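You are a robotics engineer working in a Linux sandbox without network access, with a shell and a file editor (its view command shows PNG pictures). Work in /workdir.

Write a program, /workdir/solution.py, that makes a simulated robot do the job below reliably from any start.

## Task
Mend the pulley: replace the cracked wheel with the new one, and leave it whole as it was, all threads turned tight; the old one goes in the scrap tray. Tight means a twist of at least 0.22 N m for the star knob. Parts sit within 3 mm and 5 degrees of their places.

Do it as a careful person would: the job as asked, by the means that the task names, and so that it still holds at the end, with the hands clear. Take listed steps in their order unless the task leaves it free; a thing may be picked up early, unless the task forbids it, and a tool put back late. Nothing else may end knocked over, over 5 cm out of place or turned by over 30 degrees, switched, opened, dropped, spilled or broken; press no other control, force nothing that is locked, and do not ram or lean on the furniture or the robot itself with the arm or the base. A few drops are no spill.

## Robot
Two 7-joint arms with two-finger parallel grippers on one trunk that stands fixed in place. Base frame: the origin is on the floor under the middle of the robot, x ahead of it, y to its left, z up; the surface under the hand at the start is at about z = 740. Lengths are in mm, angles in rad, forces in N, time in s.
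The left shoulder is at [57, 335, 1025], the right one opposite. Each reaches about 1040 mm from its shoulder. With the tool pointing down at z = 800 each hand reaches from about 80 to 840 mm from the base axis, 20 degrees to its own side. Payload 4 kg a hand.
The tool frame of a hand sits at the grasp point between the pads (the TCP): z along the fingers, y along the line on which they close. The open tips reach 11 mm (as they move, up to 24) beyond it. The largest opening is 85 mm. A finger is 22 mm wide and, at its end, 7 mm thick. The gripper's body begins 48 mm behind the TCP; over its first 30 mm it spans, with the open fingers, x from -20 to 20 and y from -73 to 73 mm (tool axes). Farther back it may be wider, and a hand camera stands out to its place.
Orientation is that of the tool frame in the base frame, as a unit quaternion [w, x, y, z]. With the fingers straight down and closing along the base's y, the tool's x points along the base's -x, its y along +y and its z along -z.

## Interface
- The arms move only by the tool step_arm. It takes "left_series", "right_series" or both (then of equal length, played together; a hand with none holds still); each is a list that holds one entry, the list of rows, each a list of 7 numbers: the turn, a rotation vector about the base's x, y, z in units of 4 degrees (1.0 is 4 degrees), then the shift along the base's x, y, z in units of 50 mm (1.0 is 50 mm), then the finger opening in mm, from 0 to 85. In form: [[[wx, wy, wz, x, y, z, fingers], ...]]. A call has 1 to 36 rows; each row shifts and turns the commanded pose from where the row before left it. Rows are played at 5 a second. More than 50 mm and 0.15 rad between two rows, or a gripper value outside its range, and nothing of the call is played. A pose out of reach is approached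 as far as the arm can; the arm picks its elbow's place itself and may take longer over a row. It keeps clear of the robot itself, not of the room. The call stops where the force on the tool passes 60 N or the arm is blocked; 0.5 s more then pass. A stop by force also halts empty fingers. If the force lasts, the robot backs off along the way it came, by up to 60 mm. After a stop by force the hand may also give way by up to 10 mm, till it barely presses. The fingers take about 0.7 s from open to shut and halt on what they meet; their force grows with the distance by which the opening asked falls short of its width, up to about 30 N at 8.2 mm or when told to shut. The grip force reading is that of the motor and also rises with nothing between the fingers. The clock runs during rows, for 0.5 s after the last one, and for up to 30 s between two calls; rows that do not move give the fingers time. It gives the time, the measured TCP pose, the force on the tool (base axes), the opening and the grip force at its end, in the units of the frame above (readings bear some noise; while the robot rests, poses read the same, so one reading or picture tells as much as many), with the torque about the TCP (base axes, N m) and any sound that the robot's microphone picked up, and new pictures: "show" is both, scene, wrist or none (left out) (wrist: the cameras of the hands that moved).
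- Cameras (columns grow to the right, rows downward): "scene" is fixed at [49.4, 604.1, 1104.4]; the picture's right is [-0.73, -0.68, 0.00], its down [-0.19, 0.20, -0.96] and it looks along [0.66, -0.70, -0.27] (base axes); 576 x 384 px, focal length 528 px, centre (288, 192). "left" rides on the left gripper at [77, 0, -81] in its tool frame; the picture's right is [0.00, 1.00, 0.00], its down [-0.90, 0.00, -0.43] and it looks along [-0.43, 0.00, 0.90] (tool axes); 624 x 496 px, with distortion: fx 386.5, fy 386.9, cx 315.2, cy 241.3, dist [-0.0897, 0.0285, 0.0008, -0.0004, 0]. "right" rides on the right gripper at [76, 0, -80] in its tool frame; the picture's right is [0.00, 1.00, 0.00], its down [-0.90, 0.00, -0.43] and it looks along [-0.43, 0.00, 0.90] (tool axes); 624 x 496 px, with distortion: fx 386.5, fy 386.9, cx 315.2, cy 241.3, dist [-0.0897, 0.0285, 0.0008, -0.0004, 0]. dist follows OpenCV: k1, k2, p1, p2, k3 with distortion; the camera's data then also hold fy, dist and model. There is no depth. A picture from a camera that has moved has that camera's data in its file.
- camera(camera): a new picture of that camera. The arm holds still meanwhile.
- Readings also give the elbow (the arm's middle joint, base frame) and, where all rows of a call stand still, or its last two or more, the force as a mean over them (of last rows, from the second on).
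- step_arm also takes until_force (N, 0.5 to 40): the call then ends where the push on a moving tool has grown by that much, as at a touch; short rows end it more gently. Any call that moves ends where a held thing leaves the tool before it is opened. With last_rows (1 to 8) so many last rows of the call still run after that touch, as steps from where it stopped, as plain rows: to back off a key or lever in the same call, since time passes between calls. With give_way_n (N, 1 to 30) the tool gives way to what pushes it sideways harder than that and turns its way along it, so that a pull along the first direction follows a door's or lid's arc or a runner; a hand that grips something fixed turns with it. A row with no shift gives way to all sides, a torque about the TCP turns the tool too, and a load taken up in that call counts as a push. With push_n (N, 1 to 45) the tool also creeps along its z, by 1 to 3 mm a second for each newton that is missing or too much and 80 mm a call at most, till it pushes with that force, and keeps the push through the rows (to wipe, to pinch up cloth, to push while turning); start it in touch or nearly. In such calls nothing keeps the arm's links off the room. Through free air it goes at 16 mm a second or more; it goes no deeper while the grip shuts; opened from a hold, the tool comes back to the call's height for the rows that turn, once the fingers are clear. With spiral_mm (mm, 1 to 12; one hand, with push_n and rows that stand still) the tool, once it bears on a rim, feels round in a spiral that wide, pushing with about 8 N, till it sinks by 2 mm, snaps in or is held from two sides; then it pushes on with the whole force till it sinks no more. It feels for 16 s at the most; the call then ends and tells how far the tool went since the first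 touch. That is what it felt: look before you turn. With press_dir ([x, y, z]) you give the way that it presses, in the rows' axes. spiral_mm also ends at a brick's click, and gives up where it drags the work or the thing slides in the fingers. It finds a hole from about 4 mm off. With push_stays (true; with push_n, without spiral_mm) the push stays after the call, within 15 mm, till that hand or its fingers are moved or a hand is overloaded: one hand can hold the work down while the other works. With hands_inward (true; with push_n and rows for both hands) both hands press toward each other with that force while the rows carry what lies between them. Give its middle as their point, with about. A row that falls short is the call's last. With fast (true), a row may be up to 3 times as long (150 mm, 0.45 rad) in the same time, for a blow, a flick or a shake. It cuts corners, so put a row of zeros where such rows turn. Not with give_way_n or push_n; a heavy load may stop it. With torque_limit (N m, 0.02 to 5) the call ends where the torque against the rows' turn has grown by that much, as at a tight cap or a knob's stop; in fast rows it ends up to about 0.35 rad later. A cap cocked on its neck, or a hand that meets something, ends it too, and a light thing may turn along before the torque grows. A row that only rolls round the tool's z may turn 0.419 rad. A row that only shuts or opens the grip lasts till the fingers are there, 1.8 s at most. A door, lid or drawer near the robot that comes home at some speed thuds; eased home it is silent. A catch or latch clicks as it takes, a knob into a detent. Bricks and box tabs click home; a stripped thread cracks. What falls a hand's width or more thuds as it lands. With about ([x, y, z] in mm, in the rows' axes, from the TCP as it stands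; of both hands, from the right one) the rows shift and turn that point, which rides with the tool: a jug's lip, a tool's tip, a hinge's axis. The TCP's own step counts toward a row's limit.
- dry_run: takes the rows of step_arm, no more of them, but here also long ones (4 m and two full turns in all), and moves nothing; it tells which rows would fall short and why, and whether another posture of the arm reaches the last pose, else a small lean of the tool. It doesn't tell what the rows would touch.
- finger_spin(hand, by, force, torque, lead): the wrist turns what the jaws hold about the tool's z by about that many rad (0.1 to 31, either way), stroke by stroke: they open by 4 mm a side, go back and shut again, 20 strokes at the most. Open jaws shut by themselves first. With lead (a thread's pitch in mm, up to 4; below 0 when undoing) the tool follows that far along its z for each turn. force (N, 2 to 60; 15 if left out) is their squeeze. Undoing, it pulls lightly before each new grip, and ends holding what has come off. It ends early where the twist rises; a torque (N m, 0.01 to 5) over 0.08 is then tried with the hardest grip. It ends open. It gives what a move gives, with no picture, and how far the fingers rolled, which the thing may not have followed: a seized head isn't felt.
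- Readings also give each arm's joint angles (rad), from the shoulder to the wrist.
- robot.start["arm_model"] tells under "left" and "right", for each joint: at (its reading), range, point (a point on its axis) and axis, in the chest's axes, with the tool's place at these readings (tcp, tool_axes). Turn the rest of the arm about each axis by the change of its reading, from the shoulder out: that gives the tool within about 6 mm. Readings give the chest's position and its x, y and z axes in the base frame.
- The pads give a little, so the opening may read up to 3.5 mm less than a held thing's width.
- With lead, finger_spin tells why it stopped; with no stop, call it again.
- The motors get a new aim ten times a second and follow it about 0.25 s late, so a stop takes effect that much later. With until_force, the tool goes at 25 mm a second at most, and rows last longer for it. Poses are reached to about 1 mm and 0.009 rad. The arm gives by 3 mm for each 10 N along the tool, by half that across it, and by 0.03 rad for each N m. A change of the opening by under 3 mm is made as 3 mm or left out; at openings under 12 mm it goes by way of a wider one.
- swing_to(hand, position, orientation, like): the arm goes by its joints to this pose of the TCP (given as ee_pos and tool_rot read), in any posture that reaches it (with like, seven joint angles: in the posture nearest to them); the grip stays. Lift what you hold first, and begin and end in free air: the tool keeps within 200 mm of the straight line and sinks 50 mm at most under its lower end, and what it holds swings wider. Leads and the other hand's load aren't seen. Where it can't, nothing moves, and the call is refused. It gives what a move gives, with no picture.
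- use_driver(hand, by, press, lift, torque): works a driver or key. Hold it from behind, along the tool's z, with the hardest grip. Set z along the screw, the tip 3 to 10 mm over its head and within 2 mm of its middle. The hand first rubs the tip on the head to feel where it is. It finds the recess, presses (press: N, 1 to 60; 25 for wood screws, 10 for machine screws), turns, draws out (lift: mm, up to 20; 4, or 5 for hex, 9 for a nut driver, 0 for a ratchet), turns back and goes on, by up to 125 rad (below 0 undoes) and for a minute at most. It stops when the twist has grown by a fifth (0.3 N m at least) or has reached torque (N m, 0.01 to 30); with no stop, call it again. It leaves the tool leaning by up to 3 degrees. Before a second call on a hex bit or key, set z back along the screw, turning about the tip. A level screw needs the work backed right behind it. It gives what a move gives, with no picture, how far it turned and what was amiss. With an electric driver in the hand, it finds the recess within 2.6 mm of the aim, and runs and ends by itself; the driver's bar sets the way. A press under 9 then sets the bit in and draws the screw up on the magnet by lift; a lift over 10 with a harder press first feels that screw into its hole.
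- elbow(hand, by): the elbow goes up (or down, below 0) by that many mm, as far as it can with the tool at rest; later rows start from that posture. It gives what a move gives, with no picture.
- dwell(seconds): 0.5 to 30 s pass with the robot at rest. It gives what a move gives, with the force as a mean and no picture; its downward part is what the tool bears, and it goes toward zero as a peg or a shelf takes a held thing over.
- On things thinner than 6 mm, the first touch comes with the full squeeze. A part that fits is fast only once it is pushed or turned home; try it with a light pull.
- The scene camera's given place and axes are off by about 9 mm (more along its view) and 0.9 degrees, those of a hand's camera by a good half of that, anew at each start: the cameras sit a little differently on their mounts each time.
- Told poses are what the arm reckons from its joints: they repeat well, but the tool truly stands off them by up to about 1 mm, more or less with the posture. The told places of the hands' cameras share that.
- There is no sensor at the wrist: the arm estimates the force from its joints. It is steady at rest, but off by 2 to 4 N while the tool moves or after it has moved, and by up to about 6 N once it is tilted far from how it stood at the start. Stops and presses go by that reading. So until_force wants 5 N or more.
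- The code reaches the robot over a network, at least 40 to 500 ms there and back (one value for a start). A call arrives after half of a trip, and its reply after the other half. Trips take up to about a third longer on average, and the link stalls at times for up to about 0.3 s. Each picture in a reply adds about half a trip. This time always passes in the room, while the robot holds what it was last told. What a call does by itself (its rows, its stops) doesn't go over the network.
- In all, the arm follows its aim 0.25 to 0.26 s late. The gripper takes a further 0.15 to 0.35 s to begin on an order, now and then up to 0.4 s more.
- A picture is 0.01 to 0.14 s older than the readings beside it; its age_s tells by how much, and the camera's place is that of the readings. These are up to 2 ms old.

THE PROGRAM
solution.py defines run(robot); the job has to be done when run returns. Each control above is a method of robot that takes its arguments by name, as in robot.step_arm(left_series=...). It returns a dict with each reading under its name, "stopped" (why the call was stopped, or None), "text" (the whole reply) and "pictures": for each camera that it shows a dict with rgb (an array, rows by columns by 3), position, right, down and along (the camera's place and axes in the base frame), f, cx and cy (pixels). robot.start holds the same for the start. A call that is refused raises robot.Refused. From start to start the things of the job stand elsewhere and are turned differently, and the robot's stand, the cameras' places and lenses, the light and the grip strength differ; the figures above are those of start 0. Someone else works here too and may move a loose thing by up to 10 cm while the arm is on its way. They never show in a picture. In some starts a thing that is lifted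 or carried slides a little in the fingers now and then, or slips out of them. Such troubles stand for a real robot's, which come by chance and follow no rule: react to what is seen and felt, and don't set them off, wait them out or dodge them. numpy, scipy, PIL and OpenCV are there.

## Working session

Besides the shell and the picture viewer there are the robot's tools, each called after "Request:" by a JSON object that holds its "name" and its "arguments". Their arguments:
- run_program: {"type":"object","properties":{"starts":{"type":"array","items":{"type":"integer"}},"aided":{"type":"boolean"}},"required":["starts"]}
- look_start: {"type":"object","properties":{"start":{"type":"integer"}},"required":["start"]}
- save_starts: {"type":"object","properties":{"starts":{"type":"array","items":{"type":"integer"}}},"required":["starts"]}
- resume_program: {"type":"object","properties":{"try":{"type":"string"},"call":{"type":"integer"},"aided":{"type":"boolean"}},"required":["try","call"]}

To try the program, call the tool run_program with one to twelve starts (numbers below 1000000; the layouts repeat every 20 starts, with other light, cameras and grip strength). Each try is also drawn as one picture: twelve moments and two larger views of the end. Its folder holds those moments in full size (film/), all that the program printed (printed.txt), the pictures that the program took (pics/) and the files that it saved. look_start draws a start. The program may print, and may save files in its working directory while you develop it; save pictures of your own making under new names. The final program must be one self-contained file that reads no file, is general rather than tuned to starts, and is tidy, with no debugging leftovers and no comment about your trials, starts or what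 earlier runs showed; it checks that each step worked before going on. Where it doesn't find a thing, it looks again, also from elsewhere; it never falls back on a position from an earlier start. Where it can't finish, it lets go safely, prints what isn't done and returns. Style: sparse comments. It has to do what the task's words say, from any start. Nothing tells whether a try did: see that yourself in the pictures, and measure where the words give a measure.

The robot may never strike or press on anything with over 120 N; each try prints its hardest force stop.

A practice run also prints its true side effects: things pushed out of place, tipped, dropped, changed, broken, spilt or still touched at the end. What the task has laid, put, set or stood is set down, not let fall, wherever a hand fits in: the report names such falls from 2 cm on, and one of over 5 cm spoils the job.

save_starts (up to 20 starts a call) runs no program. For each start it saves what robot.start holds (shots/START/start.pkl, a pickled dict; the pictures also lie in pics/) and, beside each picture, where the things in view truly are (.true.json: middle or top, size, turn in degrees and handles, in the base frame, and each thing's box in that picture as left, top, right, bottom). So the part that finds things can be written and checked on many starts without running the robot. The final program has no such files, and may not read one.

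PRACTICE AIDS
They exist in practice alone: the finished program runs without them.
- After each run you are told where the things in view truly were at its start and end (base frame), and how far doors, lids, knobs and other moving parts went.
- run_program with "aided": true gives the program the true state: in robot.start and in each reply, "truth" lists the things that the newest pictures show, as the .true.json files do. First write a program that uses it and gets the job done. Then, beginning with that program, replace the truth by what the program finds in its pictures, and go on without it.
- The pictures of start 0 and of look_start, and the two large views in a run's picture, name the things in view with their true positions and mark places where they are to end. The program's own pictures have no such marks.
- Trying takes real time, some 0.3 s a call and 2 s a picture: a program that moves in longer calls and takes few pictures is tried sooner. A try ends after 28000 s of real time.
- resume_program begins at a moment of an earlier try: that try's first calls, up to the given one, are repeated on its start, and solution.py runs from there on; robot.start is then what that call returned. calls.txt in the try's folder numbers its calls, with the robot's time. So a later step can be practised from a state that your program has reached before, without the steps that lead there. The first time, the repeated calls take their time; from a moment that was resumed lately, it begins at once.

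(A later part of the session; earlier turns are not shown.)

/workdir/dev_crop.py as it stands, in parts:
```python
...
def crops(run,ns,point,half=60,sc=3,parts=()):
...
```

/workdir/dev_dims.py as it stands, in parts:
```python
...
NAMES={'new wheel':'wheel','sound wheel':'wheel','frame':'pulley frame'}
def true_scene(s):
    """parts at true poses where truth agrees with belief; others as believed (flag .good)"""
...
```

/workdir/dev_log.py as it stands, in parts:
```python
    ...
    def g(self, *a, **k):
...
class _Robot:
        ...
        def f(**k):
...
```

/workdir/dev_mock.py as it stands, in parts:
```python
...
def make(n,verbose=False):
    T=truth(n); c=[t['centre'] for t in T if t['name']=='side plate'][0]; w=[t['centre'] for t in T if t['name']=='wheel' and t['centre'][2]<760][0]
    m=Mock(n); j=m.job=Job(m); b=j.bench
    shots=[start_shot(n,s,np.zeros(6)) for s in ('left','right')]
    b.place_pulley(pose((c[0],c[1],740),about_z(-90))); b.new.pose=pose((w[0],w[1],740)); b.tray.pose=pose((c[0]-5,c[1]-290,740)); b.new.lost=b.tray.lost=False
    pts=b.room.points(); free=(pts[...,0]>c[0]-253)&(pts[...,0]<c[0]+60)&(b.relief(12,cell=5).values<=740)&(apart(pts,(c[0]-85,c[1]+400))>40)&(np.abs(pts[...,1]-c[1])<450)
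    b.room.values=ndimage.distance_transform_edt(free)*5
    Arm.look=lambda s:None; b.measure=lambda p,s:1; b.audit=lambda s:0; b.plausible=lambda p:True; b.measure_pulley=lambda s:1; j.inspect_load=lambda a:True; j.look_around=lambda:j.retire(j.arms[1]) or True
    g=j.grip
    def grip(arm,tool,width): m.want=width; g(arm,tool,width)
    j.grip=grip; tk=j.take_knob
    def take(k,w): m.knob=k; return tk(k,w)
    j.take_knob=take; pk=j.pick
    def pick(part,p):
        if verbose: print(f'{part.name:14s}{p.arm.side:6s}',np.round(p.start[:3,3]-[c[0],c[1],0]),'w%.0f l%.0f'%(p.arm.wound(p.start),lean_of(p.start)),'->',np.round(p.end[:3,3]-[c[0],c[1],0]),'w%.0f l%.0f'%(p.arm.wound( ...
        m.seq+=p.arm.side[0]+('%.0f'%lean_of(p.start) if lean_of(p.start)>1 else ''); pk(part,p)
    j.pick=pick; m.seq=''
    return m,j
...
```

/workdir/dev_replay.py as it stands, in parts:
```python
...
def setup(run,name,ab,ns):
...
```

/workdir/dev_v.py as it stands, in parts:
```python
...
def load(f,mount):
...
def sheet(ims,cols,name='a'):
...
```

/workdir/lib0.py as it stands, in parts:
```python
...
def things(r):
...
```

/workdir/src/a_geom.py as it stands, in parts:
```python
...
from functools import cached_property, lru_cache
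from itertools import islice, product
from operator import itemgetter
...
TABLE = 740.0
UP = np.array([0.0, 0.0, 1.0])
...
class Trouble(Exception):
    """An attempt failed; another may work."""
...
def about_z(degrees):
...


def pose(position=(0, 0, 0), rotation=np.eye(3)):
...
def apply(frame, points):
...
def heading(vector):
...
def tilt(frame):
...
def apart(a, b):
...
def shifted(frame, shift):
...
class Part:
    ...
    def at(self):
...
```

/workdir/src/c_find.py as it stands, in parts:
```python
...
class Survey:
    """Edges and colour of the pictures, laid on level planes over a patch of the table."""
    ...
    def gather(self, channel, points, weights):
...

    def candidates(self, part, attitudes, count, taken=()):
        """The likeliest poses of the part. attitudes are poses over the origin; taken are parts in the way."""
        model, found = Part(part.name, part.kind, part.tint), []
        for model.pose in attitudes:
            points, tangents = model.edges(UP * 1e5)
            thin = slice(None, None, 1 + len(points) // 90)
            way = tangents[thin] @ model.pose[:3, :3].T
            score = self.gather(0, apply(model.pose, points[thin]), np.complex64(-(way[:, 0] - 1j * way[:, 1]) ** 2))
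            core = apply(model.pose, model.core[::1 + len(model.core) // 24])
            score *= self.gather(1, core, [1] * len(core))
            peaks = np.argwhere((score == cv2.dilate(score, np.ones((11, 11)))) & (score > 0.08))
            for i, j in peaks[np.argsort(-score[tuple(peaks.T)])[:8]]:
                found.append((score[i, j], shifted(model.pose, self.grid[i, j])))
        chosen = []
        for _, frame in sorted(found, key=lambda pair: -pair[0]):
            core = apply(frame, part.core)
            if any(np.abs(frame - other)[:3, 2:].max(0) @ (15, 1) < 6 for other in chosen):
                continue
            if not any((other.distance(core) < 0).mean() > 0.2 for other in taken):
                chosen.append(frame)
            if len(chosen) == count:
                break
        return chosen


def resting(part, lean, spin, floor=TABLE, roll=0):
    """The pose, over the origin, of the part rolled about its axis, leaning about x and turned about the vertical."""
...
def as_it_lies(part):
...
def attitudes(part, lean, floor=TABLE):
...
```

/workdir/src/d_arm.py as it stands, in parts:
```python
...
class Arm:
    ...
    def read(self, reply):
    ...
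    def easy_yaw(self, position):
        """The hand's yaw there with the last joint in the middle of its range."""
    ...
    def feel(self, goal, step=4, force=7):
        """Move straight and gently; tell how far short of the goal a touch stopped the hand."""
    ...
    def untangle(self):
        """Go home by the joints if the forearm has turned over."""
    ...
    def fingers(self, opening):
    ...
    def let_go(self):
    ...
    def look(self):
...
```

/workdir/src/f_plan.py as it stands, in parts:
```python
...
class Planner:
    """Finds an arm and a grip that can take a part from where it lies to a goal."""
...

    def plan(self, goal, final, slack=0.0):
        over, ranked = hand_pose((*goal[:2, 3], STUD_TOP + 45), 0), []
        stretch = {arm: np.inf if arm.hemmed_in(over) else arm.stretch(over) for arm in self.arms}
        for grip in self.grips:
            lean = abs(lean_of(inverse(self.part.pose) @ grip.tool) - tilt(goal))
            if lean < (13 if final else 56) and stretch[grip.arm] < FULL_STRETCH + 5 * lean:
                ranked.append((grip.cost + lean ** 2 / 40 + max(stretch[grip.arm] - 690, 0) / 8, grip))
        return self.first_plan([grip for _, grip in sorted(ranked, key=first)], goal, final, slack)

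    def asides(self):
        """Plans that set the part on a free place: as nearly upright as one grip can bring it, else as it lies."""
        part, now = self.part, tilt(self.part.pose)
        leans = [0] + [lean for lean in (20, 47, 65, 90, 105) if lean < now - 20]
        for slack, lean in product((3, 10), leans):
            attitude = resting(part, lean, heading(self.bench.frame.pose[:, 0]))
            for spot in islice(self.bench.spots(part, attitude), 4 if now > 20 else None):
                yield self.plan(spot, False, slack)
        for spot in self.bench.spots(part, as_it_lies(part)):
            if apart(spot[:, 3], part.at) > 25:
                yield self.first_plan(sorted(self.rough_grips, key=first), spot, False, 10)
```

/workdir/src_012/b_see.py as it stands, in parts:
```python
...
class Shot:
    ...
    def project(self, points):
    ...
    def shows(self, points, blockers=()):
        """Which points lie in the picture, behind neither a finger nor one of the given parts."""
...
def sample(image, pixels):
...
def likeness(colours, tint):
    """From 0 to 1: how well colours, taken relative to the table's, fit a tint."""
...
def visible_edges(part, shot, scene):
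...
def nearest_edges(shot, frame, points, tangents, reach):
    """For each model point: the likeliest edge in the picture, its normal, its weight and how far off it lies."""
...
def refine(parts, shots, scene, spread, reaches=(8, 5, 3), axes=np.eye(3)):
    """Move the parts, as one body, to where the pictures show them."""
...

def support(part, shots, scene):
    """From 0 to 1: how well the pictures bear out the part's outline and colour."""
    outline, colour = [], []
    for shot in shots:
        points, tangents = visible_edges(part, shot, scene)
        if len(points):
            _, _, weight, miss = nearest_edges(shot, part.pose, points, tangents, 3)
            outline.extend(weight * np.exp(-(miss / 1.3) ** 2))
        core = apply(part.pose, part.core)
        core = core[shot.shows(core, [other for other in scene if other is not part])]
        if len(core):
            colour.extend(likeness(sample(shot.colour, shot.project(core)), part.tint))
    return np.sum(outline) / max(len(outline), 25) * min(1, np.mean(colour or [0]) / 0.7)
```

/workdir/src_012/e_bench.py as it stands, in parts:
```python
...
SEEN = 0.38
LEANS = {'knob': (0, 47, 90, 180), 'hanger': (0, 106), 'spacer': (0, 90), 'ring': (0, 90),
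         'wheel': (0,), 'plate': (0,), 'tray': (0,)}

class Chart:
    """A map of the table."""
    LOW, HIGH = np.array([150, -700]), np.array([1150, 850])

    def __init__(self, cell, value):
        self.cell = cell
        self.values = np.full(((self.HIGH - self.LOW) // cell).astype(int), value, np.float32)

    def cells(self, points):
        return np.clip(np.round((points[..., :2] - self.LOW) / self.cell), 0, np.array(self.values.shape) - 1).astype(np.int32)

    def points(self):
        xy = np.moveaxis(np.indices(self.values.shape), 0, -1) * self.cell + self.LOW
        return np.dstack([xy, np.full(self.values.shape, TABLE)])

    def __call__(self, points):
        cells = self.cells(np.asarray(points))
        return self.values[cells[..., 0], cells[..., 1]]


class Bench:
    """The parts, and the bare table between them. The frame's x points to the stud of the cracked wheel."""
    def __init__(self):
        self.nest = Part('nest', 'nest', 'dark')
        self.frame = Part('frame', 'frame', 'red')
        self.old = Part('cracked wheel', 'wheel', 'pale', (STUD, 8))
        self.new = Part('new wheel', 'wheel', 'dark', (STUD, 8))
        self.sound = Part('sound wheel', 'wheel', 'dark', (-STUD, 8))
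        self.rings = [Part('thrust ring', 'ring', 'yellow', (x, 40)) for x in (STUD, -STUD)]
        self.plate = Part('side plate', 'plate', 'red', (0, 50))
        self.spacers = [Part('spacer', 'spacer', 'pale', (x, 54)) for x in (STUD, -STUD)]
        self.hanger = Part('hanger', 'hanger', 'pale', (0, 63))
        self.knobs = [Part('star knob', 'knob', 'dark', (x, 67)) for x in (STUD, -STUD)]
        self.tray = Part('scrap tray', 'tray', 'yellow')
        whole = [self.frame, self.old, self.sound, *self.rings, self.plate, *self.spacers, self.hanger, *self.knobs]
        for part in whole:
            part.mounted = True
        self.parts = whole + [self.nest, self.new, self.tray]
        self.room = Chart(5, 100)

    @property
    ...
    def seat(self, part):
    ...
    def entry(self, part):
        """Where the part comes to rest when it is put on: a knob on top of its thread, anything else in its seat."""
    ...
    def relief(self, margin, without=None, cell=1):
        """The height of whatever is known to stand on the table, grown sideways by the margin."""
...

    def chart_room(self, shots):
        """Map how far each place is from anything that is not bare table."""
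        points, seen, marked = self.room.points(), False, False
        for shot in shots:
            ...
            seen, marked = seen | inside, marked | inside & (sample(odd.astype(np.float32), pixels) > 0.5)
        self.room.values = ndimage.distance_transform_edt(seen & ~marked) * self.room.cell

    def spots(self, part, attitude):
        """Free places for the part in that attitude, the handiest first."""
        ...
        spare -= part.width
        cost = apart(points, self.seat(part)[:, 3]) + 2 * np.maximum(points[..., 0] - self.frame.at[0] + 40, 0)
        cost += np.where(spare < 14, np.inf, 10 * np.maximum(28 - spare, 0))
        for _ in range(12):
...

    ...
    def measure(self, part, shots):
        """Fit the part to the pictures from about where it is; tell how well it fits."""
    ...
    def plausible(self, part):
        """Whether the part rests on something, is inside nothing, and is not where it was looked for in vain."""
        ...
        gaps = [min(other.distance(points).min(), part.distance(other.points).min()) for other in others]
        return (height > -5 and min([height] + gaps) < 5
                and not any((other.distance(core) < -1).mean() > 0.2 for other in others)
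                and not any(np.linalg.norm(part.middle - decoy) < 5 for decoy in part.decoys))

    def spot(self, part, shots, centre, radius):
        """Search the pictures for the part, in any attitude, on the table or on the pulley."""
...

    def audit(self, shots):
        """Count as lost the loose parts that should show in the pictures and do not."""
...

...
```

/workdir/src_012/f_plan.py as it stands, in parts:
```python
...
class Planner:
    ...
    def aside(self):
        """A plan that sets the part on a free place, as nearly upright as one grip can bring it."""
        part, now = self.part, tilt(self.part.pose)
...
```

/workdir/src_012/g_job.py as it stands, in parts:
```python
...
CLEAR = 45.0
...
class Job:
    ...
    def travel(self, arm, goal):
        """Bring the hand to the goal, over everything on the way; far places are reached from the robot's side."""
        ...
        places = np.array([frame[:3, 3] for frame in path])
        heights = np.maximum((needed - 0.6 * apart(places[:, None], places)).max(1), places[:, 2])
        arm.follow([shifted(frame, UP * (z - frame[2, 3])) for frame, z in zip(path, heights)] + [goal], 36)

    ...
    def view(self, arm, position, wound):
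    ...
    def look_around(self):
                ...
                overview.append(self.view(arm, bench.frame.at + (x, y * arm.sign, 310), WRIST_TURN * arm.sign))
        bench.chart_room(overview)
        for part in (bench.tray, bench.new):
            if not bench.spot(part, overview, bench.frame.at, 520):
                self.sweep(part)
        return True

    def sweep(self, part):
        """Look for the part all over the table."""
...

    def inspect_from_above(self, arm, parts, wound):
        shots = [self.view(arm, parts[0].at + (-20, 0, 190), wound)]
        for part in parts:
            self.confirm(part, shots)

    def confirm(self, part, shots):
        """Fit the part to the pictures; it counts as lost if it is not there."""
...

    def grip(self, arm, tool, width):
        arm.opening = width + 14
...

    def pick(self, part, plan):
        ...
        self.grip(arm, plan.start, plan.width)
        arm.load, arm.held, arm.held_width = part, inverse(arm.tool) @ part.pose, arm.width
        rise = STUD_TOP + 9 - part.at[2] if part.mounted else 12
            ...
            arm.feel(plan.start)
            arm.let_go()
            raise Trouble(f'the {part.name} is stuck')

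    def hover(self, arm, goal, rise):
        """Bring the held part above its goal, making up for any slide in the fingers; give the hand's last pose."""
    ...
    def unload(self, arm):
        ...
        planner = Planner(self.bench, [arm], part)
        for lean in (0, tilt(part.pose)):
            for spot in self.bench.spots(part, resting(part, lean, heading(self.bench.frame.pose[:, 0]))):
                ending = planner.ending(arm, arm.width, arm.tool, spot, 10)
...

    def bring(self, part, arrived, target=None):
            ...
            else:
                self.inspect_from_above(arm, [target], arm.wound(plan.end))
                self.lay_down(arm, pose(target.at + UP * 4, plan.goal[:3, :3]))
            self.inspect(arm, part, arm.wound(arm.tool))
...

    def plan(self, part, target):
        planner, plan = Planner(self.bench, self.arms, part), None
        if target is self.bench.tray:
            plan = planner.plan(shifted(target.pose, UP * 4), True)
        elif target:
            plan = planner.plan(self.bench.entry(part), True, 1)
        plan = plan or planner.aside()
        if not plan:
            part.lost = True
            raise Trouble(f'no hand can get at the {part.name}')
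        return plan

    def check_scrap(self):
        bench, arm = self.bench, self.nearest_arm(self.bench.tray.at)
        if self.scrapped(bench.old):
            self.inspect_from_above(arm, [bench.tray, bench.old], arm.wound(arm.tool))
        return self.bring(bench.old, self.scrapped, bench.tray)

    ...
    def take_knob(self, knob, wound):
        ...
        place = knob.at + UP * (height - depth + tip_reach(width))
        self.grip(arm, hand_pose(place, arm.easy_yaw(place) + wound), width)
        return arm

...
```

```bash
cd /workdir && cat > dev_sub.py <<'E'
def sub(f,a,b,n=1):
    s=open('/workdir/src/'+f).read(); assert s.count(a)>=1,(f,a); open('/workdir/src/'+f,'w').write(s.replace(a,b) if n==0 else s.replace(a,b,n))
def between(f,a,b,new):
    s=open('/workdir/src/'+f).read(); i=s.index(a); j=s.index(b,i) if b else len(s); open('/workdir/src/'+f,'w').write(s[:i]+new+s[j:])
E
python3 - <<'E'
exec(open('/workdir/dev_sub.py').read())
between('b_see.py','def support(',None,'''def support(part, shots, scene, taken=None):
    """From 0 to 1: how well the pictures bear out the part's outline and colour. Edges marked taken don't count."""
    outline, colour = [], []
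    for shot in shots:
        points, tangents = visible_edges(part, shot, scene)
        if len(points):
            found, _, weight, miss = nearest_edges(shot, part.pose, points, tangents, 3)
            outline.extend(weight * np.exp(-(miss / 1.3) ** 2) * (1 - sample(taken[shot], found) if taken else 1))
        core = apply(part.pose, part.core)
        core = core[shot.shows(core, [other for other in scene if other is not part])]
        if len(core):
            colour.extend(likeness(sample(shot.colour, shot.project(core)), part.tint))
    return np.sum(outline) / max(len(outline), 50 if taken else 25) * min(1, np.mean(colour or [0]) / 0.7)


def outlines(shot, scene):
    """A picture that is 1 along the edges of the known parts."""
    image = np.zeros(shot.colour.shape[:2], np.float32)
    for part in scene:
        points, tangents = visible_edges(part, shot, scene)
        dashes = shot.project(apply(part.pose, np.stack([points - 2 * tangents, points + 2 * tangents], 1)))
        cv2.polylines(image, list(np.round(dashes).astype(np.int32)), False, 1, 2)
    return image


''')
sub('c_find.py','''    def candidates(self, part, attitudes, count, taken=()):
        """The likeliest poses of the part. attitudes are poses over the origin; taken are parts in the way."""''','''    def candidates(self, part, attitudes, count, others=(), where=1):
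        """The likeliest poses of the part, not inside others. attitudes are poses over the origin; where is a mask."""''')
sub('c_find.py',"score *= self.gather(1, core, [1] * len(core))","score *= self.gather(1, core, [1] * len(core)) * where")
sub('c_find.py',"for other in taken)","for other in others)")
between('e_bench.py',"LEANS = {","\n\n\nclass Chart",'''LEANS = {'knob': (0, 180, 47, 90), 'hanger': (0, 106, 15, 40, 75), 'spacer': (0, 90, 25), 'ring': (0, 90, 25),
         'wheel': (0, 20, 40, 180, 160), 'plate': (0, 15, 35, 55), 'tray': (0,)}
LEDGES = (4, 29, 40, 54, 67, 77)
# Where parts wait, before the pulley and toward their own end of it, so that none is carried over another.
PARKING = {'knob': (75, 180), 'hanger': (178, 0), 'spacer': (145, 150), 'plate': (105, 0), 'ring': (5, 172),
           'wheel': (170, 240)}''')
sub('e_bench.py',"        return np.clip(np.round((points[..., :2] - self.LOW) / self.cell), 0, np.array(self.values.shape) - 1).astype(np.int32)",
"        cells = np.round((points[..., :2] - self.LOW) / self.cell)\n        return np.clip(cells, 0, np.array(self.values.shape) - 1).astype(np.int32)")
sub('e_bench.py',"        self.room = Chart(5, 100)\n","        self.room, self.ground = Chart(5, 100), Chart(5, 1)\n")
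sub('e_bench.py','''    def spots(self''','''    def chart_ground(self):
        """Map where a stray part could lie: on or next to open table and the things of the job."""
        known = (self.room.values > 25) | (self.relief(20, cell=self.room.cell).values > TABLE)
        self.ground.values = ndimage.distance_transform_edt(~known) * self.room.cell < 50

    def is_free(self, points, relief):
        return relief(points).max() <= TABLE and self.room(points).min() > 8

    def spots(self''')
sub('e_bench.py','''        cost = apart(points, self.seat(part)[:, 3]) + 2 * np.maximum(points[..., 0] - self.frame.at[0] + 40, 0)
''','''        ahead, aside = PARKING[part.kind]
        wish = self.frame.at + (-ahead, aside * np.sign(part.seat[0, 3] * self.frame.pose[1, 0]), 0)
        cost = apart(points, wish) + 2 * np.maximum(points[..., 0] - self.frame.at[0], 0)
''')
between('e_bench.py','    def spot(self','    def audit','''    def guesses(self, part, survey, lean, floors):
        below, found = self.relief(part.length, cell=5)(survey.grid), []
        for floor in floors:
            where, count = (below > TABLE + floor - 3, 4) if floor else (self.ground(survey.grid), 16)
            found += survey.candidates(part, attitudes(part, lean, TABLE + floor), count, self.scene, where)
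        return found

    def spot(self, part, shots, centre, radius):
        """Search the pictures for the part; once it has been seen, in any attitude and also on other things."""
        before, part.lost = part.pose, True
        scene, strayed = self.scene, before is not None and part is not self.tray
        survey = Survey(shots, part.tint, centre, radius, max(1.5, radius / 170))
        taken, fine = {shot: outlines(shot, scene) for shot in shots}, [(SEEN - 0.06, before)]
        for lean in LEANS[part.kind] if strayed else [0]:
            guesses = self.guesses(part, survey, lean, (0, *LEDGES) if strayed and (part.round or not lean) else [0])
            rough = []
            for part.pose in guesses + ([before, self.seat(part), self.entry(part)] if strayed and not lean else []):
                refine([part], shots, scene, (4, 4, 2, 0, 0, 8), (8, 5))
                rough.append((support(part, shots, scene, taken), part.pose))
            for _, part.pose in sorted(rough, key=first, reverse=True)[:4]:
                self.measure(part, shots)
                if self.plausible(part):
                    fine.append((support(part, shots, scene, taken), part.pose))
            if max(fine, key=first)[0] > 0.62:
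                break
        part.pose = max(fine, key=first)[1]
        part.lost = part.pose is before
        if not part.lost and not part.round and part.pose[:3, 0] @ self.frame.pose[:3, 0] < 0:
            part.pose = part.pose @ pose(rotation=about_z(180))
        return not part.lost

''')
sub('e_bench.py',"return (height > -5 and min([height] + gaps) < 5\n","return (height > -5 and min([height] + gaps) < 5 and self.ground(part.middle)\n")
# job
sub('g_job.py',"0.6 * apart(places[:, None], places)","apart(places[:, None], places)")
sub('g_job.py','''                self.sweep(part)
        return True
''','''                self.sweep(part)
        bench.chart_ground()
        return True
''')
between('g_job.py','    def grip(self','        arm.load, arm.held','''    def grip(self, arm, tool, width, opening):
        arm.opening = opening
        self.travel(arm, shifted(tool, UP * max(24, TABLE + CLEAR + 24 - tool[2, 3])))
        if arm.feel(tool) > 2:
            raise Trouble('something is in the way of the fingers')
        arm.fingers(0)
        if not 0.6 * width - 1 < arm.width < width + 4:
            raise Trouble('the fingers did not close on the part')

    def pick(self, part, plan):
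        arm = plan.arm
        part.failed_grips.append(plan.start)
        self.grip(arm, plan.start, plan.width, plan.opening)
''')
sub('g_job.py','''            raise Trouble(f'the {part.name} is stuck')
''','''            raise Trouble(f'the {part.name} is stuck')
        part.failed_grips.clear()
''')
sub('g_job.py',"arm.easy_yaw(place) + wound), width)","arm.easy_yaw(place) + wound), width, width + PLAY)")
sub('g_job.py','''            arm.let_go()
        wound = np.clip''','''            arm.let_go()
        arm.untangle()
        wound = np.clip''')
sub('g_job.py','''        for lean in (0, tilt(part.pose)):
            for spot in self.bench.spots(part, resting(part, lean, heading(self.bench.frame.pose[:, 0]))):''','''        for attitude in (resting(part, 0, heading(self.bench.frame.pose[:, 0])), as_it_lies(part)):
            for spot in self.bench.spots(part, attitude):''')
between('g_job.py','    def plan(self','    def check_scrap','''    def plan(self, part, target):
        planners = [Planner(self.bench, self.arms, part, play) for play in (PLAY, PLAY / 2)]
        plans = [planner.asides() for planner in planners] + [planner.rescues() for planner in planners]
        if target:
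            goal = shifted(target.pose, UP * 4) if target is self.bench.tray else self.bench.entry(part)
            plans.insert(0, (planner.plan(goal, True, 1) for planner in planners))
        for plan in chain(*plans):
            if plan:
                return plan
        part.lost = True
        raise Trouble(f'no hand can get at the {part.name}')

''')
sub('a_geom.py',"import islice, product","import chain, islice, product")
sub('f_plan.py','''on a free place: as nearly upright as one grip can bring it, else as it lies."""''','''on a free place, as nearly upright as one grip can bring it."""''')
sub('f_plan.py','''        for spot in self.bench.spots(part, as_it_lies(part)):
            if apart(spot[:, 3], part.at) > 25:''','''
    def rescues(self):
        """Plans that set the part on another free place, leaning as it does."""
        for spot in self.bench.spots(self.part, as_it_lies(self.part)):
            if apart(spot[:, 3], self.part.at) > 25:''')
sub('g_job.py','''                self.inspect_from_above(arm, [target], arm.wound(plan.end))
''','''                self.travel(arm, shifted(plan.end, UP * CLEAR))
                self.confirm(target, [arm.look()])
''')
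sub('g_job.py','''    def inspect_from_above(self, arm, parts, wound):
        shots = [self.view(arm, parts[0].at + (-20, 0, 190), wound)]
        for part in parts:
            self.confirm(part, shots)

''','')
sub('g_job.py','''            self.inspect_from_above(arm, [bench.tray, bench.old], arm.wound(arm.tool))
''','''            shots = [self.view(arm, bench.tray.at + (-20, 0, 190), arm.wound(arm.tool))]
            self.confirm(bench.tray, shots)
            self.confirm(bench.old, shots)
''')
E
cat > dev_spot.py <<'E'
exec(open('dev_replay.py').read().split("if __name__")[0])
def tr(p,shots):
    ts=[t for s in shots[::-1] for t in s.truth if t['name']==NAMES.get(p.name,p.name)]
    if not ts or p.pose is None: return 'no truth'
    t=min(ts,key=lambda t:np.linalg.norm(p.middle-t['centre'])); e=np.linalg.norm(p.middle-t['centre'])
    return 'e%.0f t%.0f/%d'%(e,tilt(p.pose),t['tilt'])+(' at %s'%np.round(p.middle) if e>4 else '')
_rooms={}
def charts(run,b):
    if run not in _rooms:
        l=[l for l in open(f'runs/{run}/log.txt') if ' spot(<scrap' in l][0]; ns=[int(x) for x in re.findall(r'#(\d+)',l)]
        shots=[load(f'runs/{run}/s{n:03d}.pkl',None) for n in ns+[0]]; shots[-1].mount=[s for s in shots if s.d['side']==shots[-1].d['side']][0].mount
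        s=load(f'runs/{run}/s{ns[-1]+1:03d}.pkl',None); true_scene(s); s.bench.chart_room(shots); s.bench.chart_ground(); _rooms[run]=s.bench
    b.room,b.ground=_rooms[run].room,_rooms[run].ground
def spots_in(run,rx):
  for l in open(f'runs/{run}/log.txt'):
    m=re.search(r' spot\(<(.*?)([AB]?)>, \((.*?)\), \[(.*?)\], (\d+)',l)
    if m and 's' not in m[3] and re.search(rx,m[1]+m[3]): yield m[1],m[2],[int(x[1:]) for x in m[3].split(',')],np.array(m[4].split(),float),int(m[5]),int(l[:4])
def after_drops(run):
    drops=[int(l[:4]) for l in open(f'runs/{run}/log.txt') if 'FORCED' in l]; all_=list(spots_in(run,'.'))
    return [next(s for s in all_ if s[5]>d) for d in drops]
if __name__=='__main__':
 for run in sys.argv[2:]:
  for name,ab,ns,c,r,_ in (after_drops(run) if sys.argv[1]=='drops' else spots_in(run,sys.argv[1])):
    b,p,shots,tp=setup(run,name,ab,ns); charts(run,b); t=time.time(); fits=[]
    pl=b.plausible; p.lost=True; taken={s:outlines(s,b.scene) for s in shots}
    def me(p): f=pl(p); fits.append((support(p,shots,b.scene,taken),p.middle,tilt(p.pose),f)); return f
    b.plausible=me
    r=b.spot(p,shots,c,r)
    other=[f for f in fits if np.linalg.norm(f[1]-p.middle)>5 or abs(f[2]-tilt(p.pose))>10]
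    print(run[9:],ns[0],name,r,'%.2f/%.2f'%(support(p,shots,b.scene,taken),support(p,shots,b.scene)),tr(p,shots),'|',*['%.2f%s%s'%(f[0],'' if f[3] else 'x','n' if np.linalg.norm(f[1]-p.middle)<20 else '') for f in sorted(other,key=first)[::-1][:3]],'%.0fs'%(time.time()-t),flush=True)
E
export OMP_NUM_THREADS=1 OPENBLAS_NUM_THREADS=1
(python3 dev_spot.py drops 012_start{20,21,22,23,24} > /tmp/a.txt 2>&1 &  python3 dev_spot.py drops 012_start{26,27,28,30,33,35,36} > /tmp/b.txt 2>&1; wait); cat /tmp/a.txt /tmp/b.txt
```

```text
20 23 star knob True 0.74/0.74 e1 t46/47 | 0.35xn 0.34n 0.25xn 13s
21 23 star knob True 0.81/0.81 e2 t0/0 | 0.48x 0.16x 3s
21 39 star knob True 0.66/0.66 e1 t180/180 | 0.71xn 0.71xn 0.71xn 5s
21 81 side plate True 0.73/0.75 e1 t16/15 | 7s
21 106 thrust ring True 0.66/0.69 e1 t0/180 | 0.13 0.11 2s
21 114 cracked wheel True 0.69/0.73 e10 t179/0 at [694.  83. 754.] | 0.61n 0.61n 0.61n 19s
21 144 side plate True 0.73/0.74 e1 t0/1 | 7s
21 165 spacer True 0.75/0.75 e1 t0/0 | 0.15 0.14x 0.13 2s
21 182 spacer True 0.73/0.73 e1 t0/0 | 0.17 0.09 2s
21 199 hanger True 0.52/0.52 e2 t0/0 | 0.35xn 0.34xn 0.29xn 17s
21 229 star knob True 0.73/0.73 e2 t0/0 | 0.20 0.19 0.18 3s
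21 239 star knob True 0.41/0.41 e227 t47/0 at [912. 181. 757.] | 0.48xn 0.39 0.24xn 17s
22 23 star knob False 0.00/0.00 e151 t0/0 at [462. -28. 803.] | 0.30 0.23 0.21 19s
23 23 star knob True 0.74/0.74 e2 t0/0 | 0.20 0.16 0.15 3s
23 44 star knob True 0.52/0.52 e2 t88/90 | 0.34n 0.25n 0.24n 17s
24 23 star knob True 0.63/0.64 e1 t180/180 | 0.69xn 0.69xn 0.37x 5s
24 55 star knob True 0.60/0.60 e1 t179/180 | 0.62xn 0.62xn 0.40xn 18s
24 74 hanger True 0.52/0.60 e1 t0/0 | 0.38x 0.36x 0.35x 17s
24 97 side plate True 0.64/0.67 e2 t16/15 | 0.37 0.37 7s
24 155 thrust ring True 0.68/0.68 e1 t0/0 | 0.16x 0.15 0.07 2s
24 179 new wheel True 0.63/0.68 e1 t21/21 | 0.25n 0.25n 0.23n 11s
24 205 thrust ring False 0.00/0.01 e47 t0/0 at [595. -18. 831.] | 0.23 0.18 0.18 7s
26 23 star knob True 0.81/0.81 e2 t0/0 | 0.41x 0.22 0.19 4s
26 39 star knob True 0.56/0.62 e2 t0/0 | 0.39x 0.33x 0.33xn 19s
26 52 hanger True 0.48/0.48 e1 t0/0 | 0.38n 0.38n 0.34 17s
26 60 spacer True 0.72/0.72 e1 t0/0 | 0.16 0.12 2s
26 83 cracked wheel True 0.66/0.69 e1 t0/0 | 0.15 0.14 3s
26 99 new wheel True 0.72/0.77 e1 t0/0 | 3s
26 116 side plate True 0.73/0.75 e1 t4/3 | 7s
27 23 star knob True 0.56/0.56 e2 t180/180 | 0.50xn 0.50xn 0.50xn 17s
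27 87 hanger True 0.50/0.50 e1 t0/0 | 0.37n 0.34n 0.34 17s
27 95 spacer True 0.70/0.70 e109 t0/0 at [530.  43. 744.] | 0.18x 0.17x 2s
27 116 spacer True 0.76/0.83 e1 t0/0 | 0.51 2s
27 129 side plate True 0.65/0.67 e119 t0/0 at [525. -48. 745.] | 0.35 0.35 7s
28 36 star knob True 0.66/0.66 e1 t180/180 | 0.72xn 0.23x 0.23x 4s
28 55 hanger True 0.43/0.45 e1 t106/106 | 0.33 0.30 0.30 17s
30 23 star knob True 0.64/0.64 e1 t180/180 | 0.69xn 0.69xn 0.18x 5s
30 61 hanger True 0.50/0.50 e1 t0/0 | 0.40n 0.40n 0.36xn 17s
30 81 spacer True 0.68/0.76 e1 t0/0 | 2s
30 99 side plate True 0.66/0.71 e1 t40/39 | 0.31n 0.31n 0.31n 16s
33 41 hanger True 0.50/0.51 e1 t0/0 | 0.41n 0.34n 0.34 17s
33 61 spacer True 0.58/0.63 e0 t90/90 | 0.20n 0.20n 0.18x 7s
35 23 star knob True 0.64/0.64 e1 t179/180 | 0.65xn 0.23 0.16 5s
35 51 star knob True 0.81/0.81 e2 t0/0 | 0.10 0.09 3s
35 59 hanger True 0.46/0.51 e1 t100/100 | 0.34 0.28n 0.25 18s
36 23 star knob True 0.79/0.79 e2 t0/0 | 0.13x 0.10x 3s
36 39 star knob True 0.68/0.68 e1 t180/180 | 0.76xn 0.10 0.09 4s
36 58 hanger True 0.54/0.55 e1 t14/14 | 0.26n 0.26xn 0.25n 17s
36 215 cracked wheel True 0.64/0.64 e10 t0/180 at [ 551. -261.  770.] | 0.08 0.07 3s
```

```bash
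cd /workdir && cat dev_stat.py; python3 dev_stat.py 012
```

```text
import re,sys,collections,numpy as np,glob
T=collections.defaultdict(list);F=collections.defaultdict(list)
for f in sorted(sum([glob.glob(f'runs/{r}*/log.txt') for r in sys.argv[1:]],[])):
    inspot=False
    for l in open(f):
        if ' spot(' in l: inspot=True
        if 'spot =' in l: inspot=False
        m=re.search(r' measure\(<(.*?)[AB]?>.* = (\S+) \[\S+ \S+ (\S+) h\S+ t(\S+)\] TRUE .* t(\d+) err \[(.*)\]',l)
        if m:
            e=np.array(m[6].split(),float); ok=np.abs(e).max()<5 and abs(float(m[4])-float(m[5]))<10
            (T if ok else F)[m[1],'spot' if inspot else 'high' if float(m[3])>746 else 'low'].append((float(m[2]),*e,float(m[4])-float(m[5])))
for k in sorted(set(T)|set(F)):
    a=np.array(T[k] or [[0]*5]); print('%-28s n%3d sup min %.2f p10 %.2f med %.2f | z %+.1f..%+.1f xy %.1f tilt %.1f'%(k,len(T[k]),a[:,0].min(),np.percentile(a[:,0],10),np.median(a[:,0]),a[:,3].min(),a[:,3].max(),np.abs(a[:,1:3]).max(),np.abs(a[:,4]).max()),'false',sorted([x[0] for x in F[k]])[::-1][:5])
('cracked wheel', 'high')    n  7 sup min 0.51 p10 0.52 med 0.64 | z +0.2..+0.9 xy 1.1 tilt 0.0 false []
('cracked wheel', 'low')     n  5 sup min 0.65 p10 0.65 med 0.69 | z -0.2..+0.6 xy 0.7 tilt 0.0 false []
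('cracked wheel', 'spot')    n  5 sup min 0.67 p10 0.67 med 0.68 | z -0.5..-0.1 xy 0.9 tilt 0.0 false [0.47, 0.38, 0.38, 0.29, 0.26]
('hanger', 'high')           n 35 sup min 0.41 p10 0.44 med 0.51 | z -3.4..+1.0 xy 1.6 tilt 2.0 false [0.33, 0.3, 0.24, 0.22, 0.22]
('hanger', 'low')            n  9 sup min 0.46 p10 0.48 med 0.54 | z -1.6..+0.3 xy 1.5 tilt 0.0 false [0.05]
('hanger', 'spot')           n104 sup min 0.19 p10 0.26 med 0.47 | z -3.8..+1.2 xy 2.1 tilt 5.9 false [0.57, 0.56, 0.54, 0.54, 0.52]
('new wheel', 'high')        n  5 sup min 0.27 p10 0.44 med 0.70 | z -0.7..+0.3 xy 0.8 tilt 4.3 false []
('new wheel', 'low')         n  2 sup min 0.80 p10 0.80 med 0.80 | z -0.0..+0.2 xy 1.0 tilt 0.0 false [0.0]
('new wheel', 'spot')        n 22 sup min 0.00 p10 0.04 med 0.61 | z -4.1..+1.0 xy 2.7 tilt 5.7 false [0.29, 0.28, 0.27, 0.26, 0.26]
('scrap tray', 'low')        n  3 sup min 0.48 p10 0.49 med 0.53 | z -1.8..-1.5 xy 3.6 tilt 0.0 false []
('scrap tray', 'spot')       n 72 sup min 0.30 p10 0.44 med 0.47 | z -3.7..+0.5 xy 4.6 tilt 0.0 false [0.29, 0.28, 0.25, 0.24, 0.24]
('side plate', 'high')       n 13 sup min 0.58 p10 0.60 med 0.75 | z -1.1..+0.4 xy 1.5 tilt 1.4 false [0.31, 0.22, 0.18]
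('side plate', 'low')        n 11 sup min 0.60 p10 0.63 med 0.77 | z -1.9..+0.2 xy 0.9 tilt 1.0 false [0.78, 0.77, 0.77, 0.77, 0.77]
('side plate', 'spot')       n 24 sup min 0.67 p10 0.74 med 0.75 | z -2.0..-0.3 xy 1.0 tilt 1.2 false [0.72, 0.72, 0.72, 0.72, 0.71]
('spacer', 'high')           n 38 sup min 0.57 p10 0.63 med 0.75 | z -1.1..+1.6 xy 1.3 tilt 1.0 false [0.61, 0.5, 0.43, 0.43, 0.42]
('spacer', 'low')            n 19 sup min 0.61 p10 0.68 med 0.78 | z -0.6..+1.0 xy 1.2 tilt 0.0 false [0.84, 0.81, 0.78, 0.77, 0.76]
('spacer', 'spot')           n 81 sup min 0.00 p10 0.00 med 0.63 | z -1.2..+0.8 xy 1.9 tilt 0.9 false [0.82, 0.82, 0.81, 0.81, 0.76]
('star knob', 'high')        n167 sup min 0.28 p10 0.56 med 0.63 | z -2.6..+1.3 xy 2.2 tilt 2.3 false [0.48, 0.45, 0.44, 0.4, 0.4]
('star knob', 'low')         n 35 sup min 0.60 p10 0.69 med 0.74 | z -1.0..+1.0 xy 1.2 tilt 2.4 false [0.73, 0.14, 0.13, 0.1, 0.04]
('star knob', 'spot')        n 87 sup min 0.24 p10 0.53 med 0.73 | z -3.3..+3.5 xy 3.8 tilt 8.7 false [0.77, 0.77, 0.76, 0.72, 0.71]
('thrust ring', 'high')      n  8 sup min 0.59 p10 0.60 med 0.66 | z -0.3..+0.8 xy 1.0 tilt 0.0 false [0.67]
('thrust ring', 'low')       n  5 sup min 0.68 p10 0.69 med 0.72 | z -0.2..+0.5 xy 0.7 tilt 0.0 false [0.73, 0.71]
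('thrust ring', 'spot')      n  8 sup min 0.57 p10 0.58 med 0.61 | z -0.7..+2.9 xy 0.6 tilt 0.0 false [0.69, 0.45, 0.43, 0.43, 0.37]
```

```bash
cd /workdir && cat > t1.py <<'E'
exec(open('dev_spot.py').read().split("\nif __name__")[0])
exec(open('dev_crop.py').read())
ims=[]
for run,n in (('012_start24',205),('012_start21',239)):
    name,ab,ns,c,r,_=[s for s in after_drops(run) if s[2][0]==n][0]
    b,p,shots,tp=setup(run,name,ab,ns); charts(run,b)
    if n==205:
        p.pose=b.seat(p); print(b.measure(p,shots),p.at,b.plausible(p),support(p,shots,b.scene,{s:outlines(s,b.scene) for s in shots}),[(q.name,q.at) for q in b.scene])
        ims+=crops(run,shots[:2],p.at,75,3,b.scene)
    else:
        im=np.dstack([b.ground.values*120,np.clip(b.room.values*20,0,255),(b.relief(0,cell=5).values>740)*255]).astype(np.uint8)[::-1,::-1]
        ims+=[cv2.resize(im,None,fx=2,fy=2,interpolation=0)]
sheet(ims,3)
E
python3 t1.py
```

```text
0.5932759482104495 [594.99 -18.74 781.6 ] True 0.1753913758046217 [('frame', array([594.53,  40.87, 740.75])), ('cracked wheel', array([ 591.29, -249.74,  744.4 ])), ('sound wheel', array([593.94,  98.86, 748.75])), ('thrust ring', array([593.94,  98.86, 780.75])), ('side plate', array([450.73, 244.75, 739.89])), ('spacer', array([496.51, -52.14, 739.42])), ('spacer', array([460.16, 695.39, 754.64])), ('hanger', array([444.81,  -5.53, 738.38])), ('star knob', array([498.82,  24.08, 738.96])), ('star knob', array([448.72,  89.08, 746.42])), ('nest', array([594.95,  40.39, 740.  ])), ('new wheel', array([595.18, -17.99, 749.04])), ('scrap tray', array([ 591.4 , -249.46,  738.24]))]
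```

View /workdir/view/a.png

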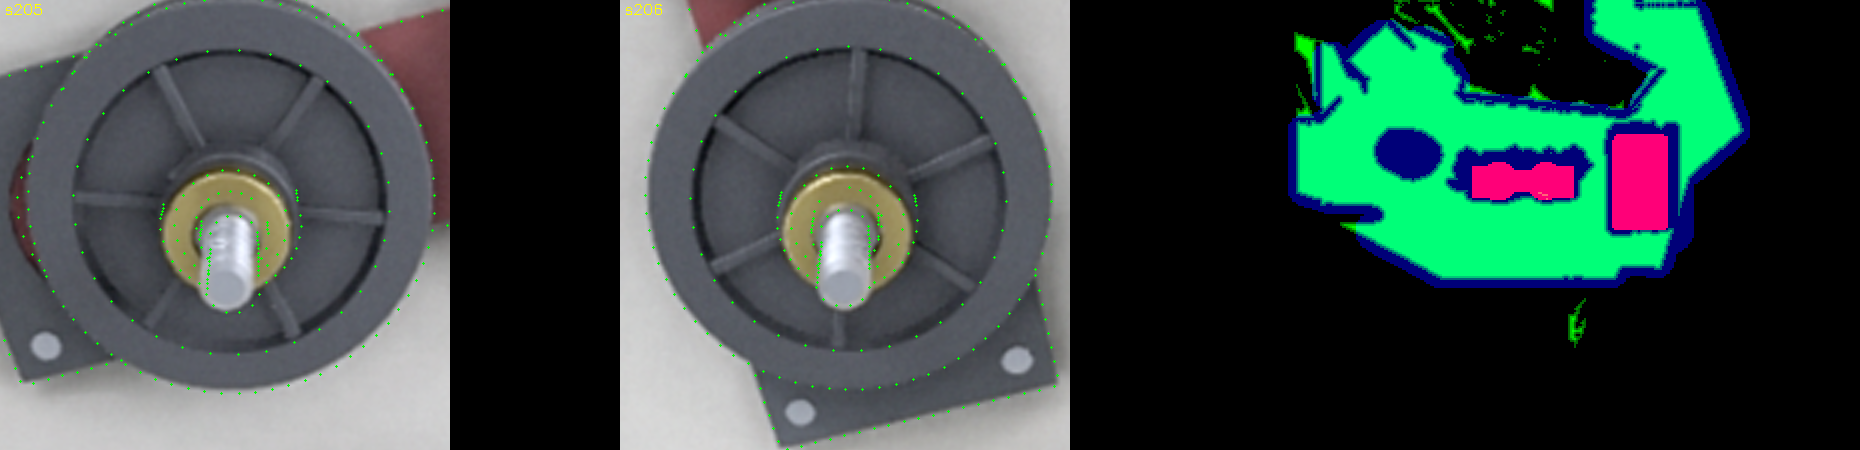

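```bash
cd /workdir && python3 - <<'E'
exec(open('/workdir/dev_sub.py').read())
sub('e_bench.py','''    def chart_room(self, shots):
        """Map how far each place is from anything that is not bare table."""''','''    def clearance(self, shots):
        """How far each place is from anything that is not bare table."""''')
sub('e_bench.py',"        self.room.values = ndimage.distance_transform_edt(seen & ~marked) * self.room.cell","        return ndimage.distance_transform_edt(seen & ~marked) * self.room.cell")
between('e_bench.py','    def chart_ground','    def is_free','''    def extend_ground(self, shots):
        """Map where a stray part could lie: on open table, or close to the things of the job."""
        cell = self.ground.cell
        table = ndimage.distance_transform_edt(self.clearance(shots) < 25) * cell < 30
        near = self.relief(45, cell=cell).values > TABLE
        self.ground.values = ndimage.binary_fill_holes(self.ground.values + table + near)

''')
sub('e_bench.py',"Chart(5, 100), Chart(5, 1)","Chart(5, 100), Chart(5, 0)")
between('e_bench.py','    def guesses(self','        part.pose = max(fine','''    def guesses(self, part, survey, lean):
        if part.pose is None:
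            return survey.candidates(part, attitudes(part, lean), 8, self.scene)
        found = survey.candidates(part, attitudes(part, lean), 16, self.scene, self.ground(survey.grid))
        below = self.relief(part.length, cell=5)(survey.grid) - TABLE
        for ledge in LEDGES if part is not self.tray and (part.round or not lean) else []:
            found += survey.candidates(part, attitudes(part, lean, TABLE + ledge), 4, self.scene, below > ledge - 3)
        return found + ([] if lean else [part.pose, self.seat(part), self.entry(part)])

    def spot(self, part, shots, centre, radius):
        """Search the pictures for the part; once it has been seen, in any attitude and also on other things."""
        before, part.lost = part.pose, True
        self.extend_ground(shots)
        scene, survey = self.scene, Survey(shots, part.tint, centre, radius, max(1.5, radius / 170))
        taken, fine = {shot: outlines(shot, scene) for shot in shots}, [(SEEN - 0.05, before)]

        def evidence():
            in_seat = apart(part.at, self.seat(part)[:, 3]) < 3
            return support(part, shots, scene, None if in_seat else taken), part.pose

        for lean in [0] if before is None else LEANS[part.kind]:
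            part.pose, rough = before, []
            for part.pose in self.guesses(part, survey, lean):
                refine([part], shots, scene, (4, 4, 2, 0, 0, 8), (8, 5))
                rough.append(evidence())
            for _, part.pose in sorted(rough, key=first, reverse=True)[:5]:
                self.measure(part, shots)
                if self.plausible(part) and (before is None or self.ground(part.middle)):
                    fine.append(evidence())
            if max(fine, key=first)[0] > 0.55:
                break
''')
sub('e_bench.py',"< 5 and self.ground(part.middle)\n","< 5\n")
sub('g_job.py',"bench.chart_room(overview)","bench.room.values = bench.clearance(overview)")
sub('g_job.py',"bench.chart_ground()","bench.extend_ground(overview)")
s=open('dev_spot.py').read().replace("s.bench.chart_room(shots); s.bench.chart_ground()","s.bench.room.values=s.bench.clearance(shots); s.bench.extend_ground(shots)"); open('dev_spot.py','w').write(s)
s=open('dev_mock.py').read().replace("def grip(arm,tool,width): m.want=width; g(arm,tool,width)","def grip(arm,tool,width,o): m.want=width; g(arm,tool,width,o)"); open('dev_mock.py','w').write(s)
E
export OMP_NUM_THREADS=1 OPENBLAS_NUM_THREADS=1
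(python3 dev_spot.py '#(114|239|205),' 012_start{21,24} > /tmp/a.txt 2>&1 &  python3 dev_mock.py v 0 > /tmp/b.txt 2>&1;  python3 dev_mock.py q 1 2 7 11 15 17 >> /tmp/b.txt 2>&1; wait); cat /tmp/a.txt /tmp/b.txt
```

```text
21 114 cracked wheel True 0.60/0.68 e1 t0/0 | 4s
21 239 star knob False 0.00/0.00 e116 t0/0 at [688.  86. 841.] | 0.39 0.34 0.34 17s
24 205 thrust ring True 0.17/0.60 e2 t0/0 | 0.11 2s
24 239 spacer False 0.08/0.08 e758 t86/0 at [502. 917. 751.] | 0.44x 0.43x 0.39x 5s
star knob     left   [  0. -58. 847.] w-55 l0 -> [-100. -150.  771.] w-111 l0 tilt 0>0 False t99
star knob     left   [  0.  58. 847.] w-130 l0 -> [-110.  175.  771.] w-127 l0 tilt 0>0 False t213
hanger        left   [  0.   0. 836.] w-68 l0 -> [-180.    0.  773.] w-59 l0 tilt 0>0 False t236
spacer        left   [  0.  58. 819.] w-133 l0 -> [-160.  145.  765.] w-107 l0 tilt 0>0 False t261
spacer        left   [  0. -58. 819.] w-138 l0 -> [-155. -150.  765.] w-78 l0 tilt 0>0 False t287
side plate    left   [  0.   0. 819.] w-68 l0 -> [-115.    5.  769.] w-63 l0 tilt 0>0 False t312
thrust ring   left   [  0. -58. 805.] w-138 l0 -> [-180. -200.  765.] w-58 l0 tilt 0>0 False t337
cracked wheel right  [  0. -58. 793.] w115 l0 -> [  -5. -290.  789.] w77 l0 tilt 0>0 True t370
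new wheel     left   [ -2. 211. 785.] w81 l0 -> [  0. -58. 793.] w-138 l0 tilt 0>0 True t414
thrust ring   left   [-180. -200.  765.] w-58 l0 -> [  0. -58. 805.] w-138 l0 tilt 0>0 True t447
side plate    left   [-115.    5.  769.] w-63 l0 -> [  0.   0. 819.] w-68 l0 tilt 0>0 True t476
spacer        left   [-155. -150.  765.] w-63 l0 -> [  0. -58. 819.] w-138 l0 tilt 0>0 True t504
spacer        left   [-160.  145.  765.] w-107 l0 -> [  0.  58. 819.] w-133 l0 tilt 0>0 True t531
hanger        left   [-180.    0.  773.] w-59 l0 -> [  0.   0. 836.] w-68 l0 tilt 0>0 True t558
star knob     left   [-110.  175.  771.] w-82 l0 -> [  0.  58. 847.] w-133 l0 tilt 0>0 True t585
star knob     left   [-100. -150.  771.] w-100 l0 -> [  0. -58. 847.] w-123 l0 tilt 0>0 True t719
0 lllllllrllllllll sim 848 calls 396 stretch 718.9 wound 141 cpu 6
1 lllllllr9llllllll sim 857 calls 398 stretch 733.1 wound 156 cpu 5
2 lllllllrllllllll sim 846 calls 396 stretch 657.8 wound 140 cpu 5
7 llllllrrlrrrrrrr sim 834 calls 394 stretch 723.6 wound 140 cpu 5
11 lllllllr9l18llllllll sim 888 calls 410 stretch 733.0 wound 156 cpu 5
15 rlrlrrrrl9rrrlrlr sim 899 calls 405 stretch 729.3 wound 152 cpu 5
17 rlllrlrrl3rlrlllr sim 886 calls 403 stretch 726.3 wound 151 cpu 5
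```

```bash
cd /workdir && python3 - <<'E'
exec(open('/workdir/dev_sub.py').read())
sub('e_bench.py','from anything that is not bare table."""','from anything that is neither bare table nor a thing of the job."""')
sub('e_bench.py',"        return ndimage.distance_transform_edt(seen & ~marked) * self.room.cell","        known = self.relief(20, cell=self.room.cell).values > TABLE\n        return ndimage.distance_transform_edt(seen & ~marked | known) * self.room.cell")
sub('e_bench.py',"10 * np.maximum(28 - spare, 0)","4 * np.maximum(28 - spare, 0)")
sub('e_bench.py',"'ring': (5, 172)","'ring': (15, 172)")
sub('g_job.py',"        bench.room.values = bench.clearance(overview)\n","")
sub('g_job.py',"        bench.extend_ground(overview)","        bench.room.values = bench.clearance(overview)\n        bench.extend_ground(overview)")
s=open('dev_mock.py').read().replace("&(b.relief(12,cell=5).values<=740)",""); open('dev_mock.py','w').write(s)
E
cat > t1.py <<'E'
exec(open('dev_spot.py').read().split("\nif __name__")[0])
ims=[]
for run in [f'012_start{s}' for s in (20,21,22,23,24,26,27,28,30,33,35,36)]:
    charts(run,Bench()); b=_rooms[run]
    for p in [*b.knobs,b.hanger,*b.spacers[::-1],b.plate,b.rings[0]]:
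        p.pose=next(b.spots(p,resting(p,0,heading(b.frame.pose[:,0]))))
    r=b.relief(0,cell=2.5).values>740
    im=np.dstack([b.ground.values*120,np.clip(b.room.values*20,0,120),0*b.room.values]).astype(np.uint8)
    im=cv2.resize(im,None,fx=2,fy=2,interpolation=0); im[r]=255
    i,j=((b.frame.at[:2]-Chart.LOW)/2.5).astype(int); ims.append(im[i-120:i+110,j-190:j+210][::-1,::-1])
sheet(ims,4)
E
python3 t1.py
```

```text
(no output)
```

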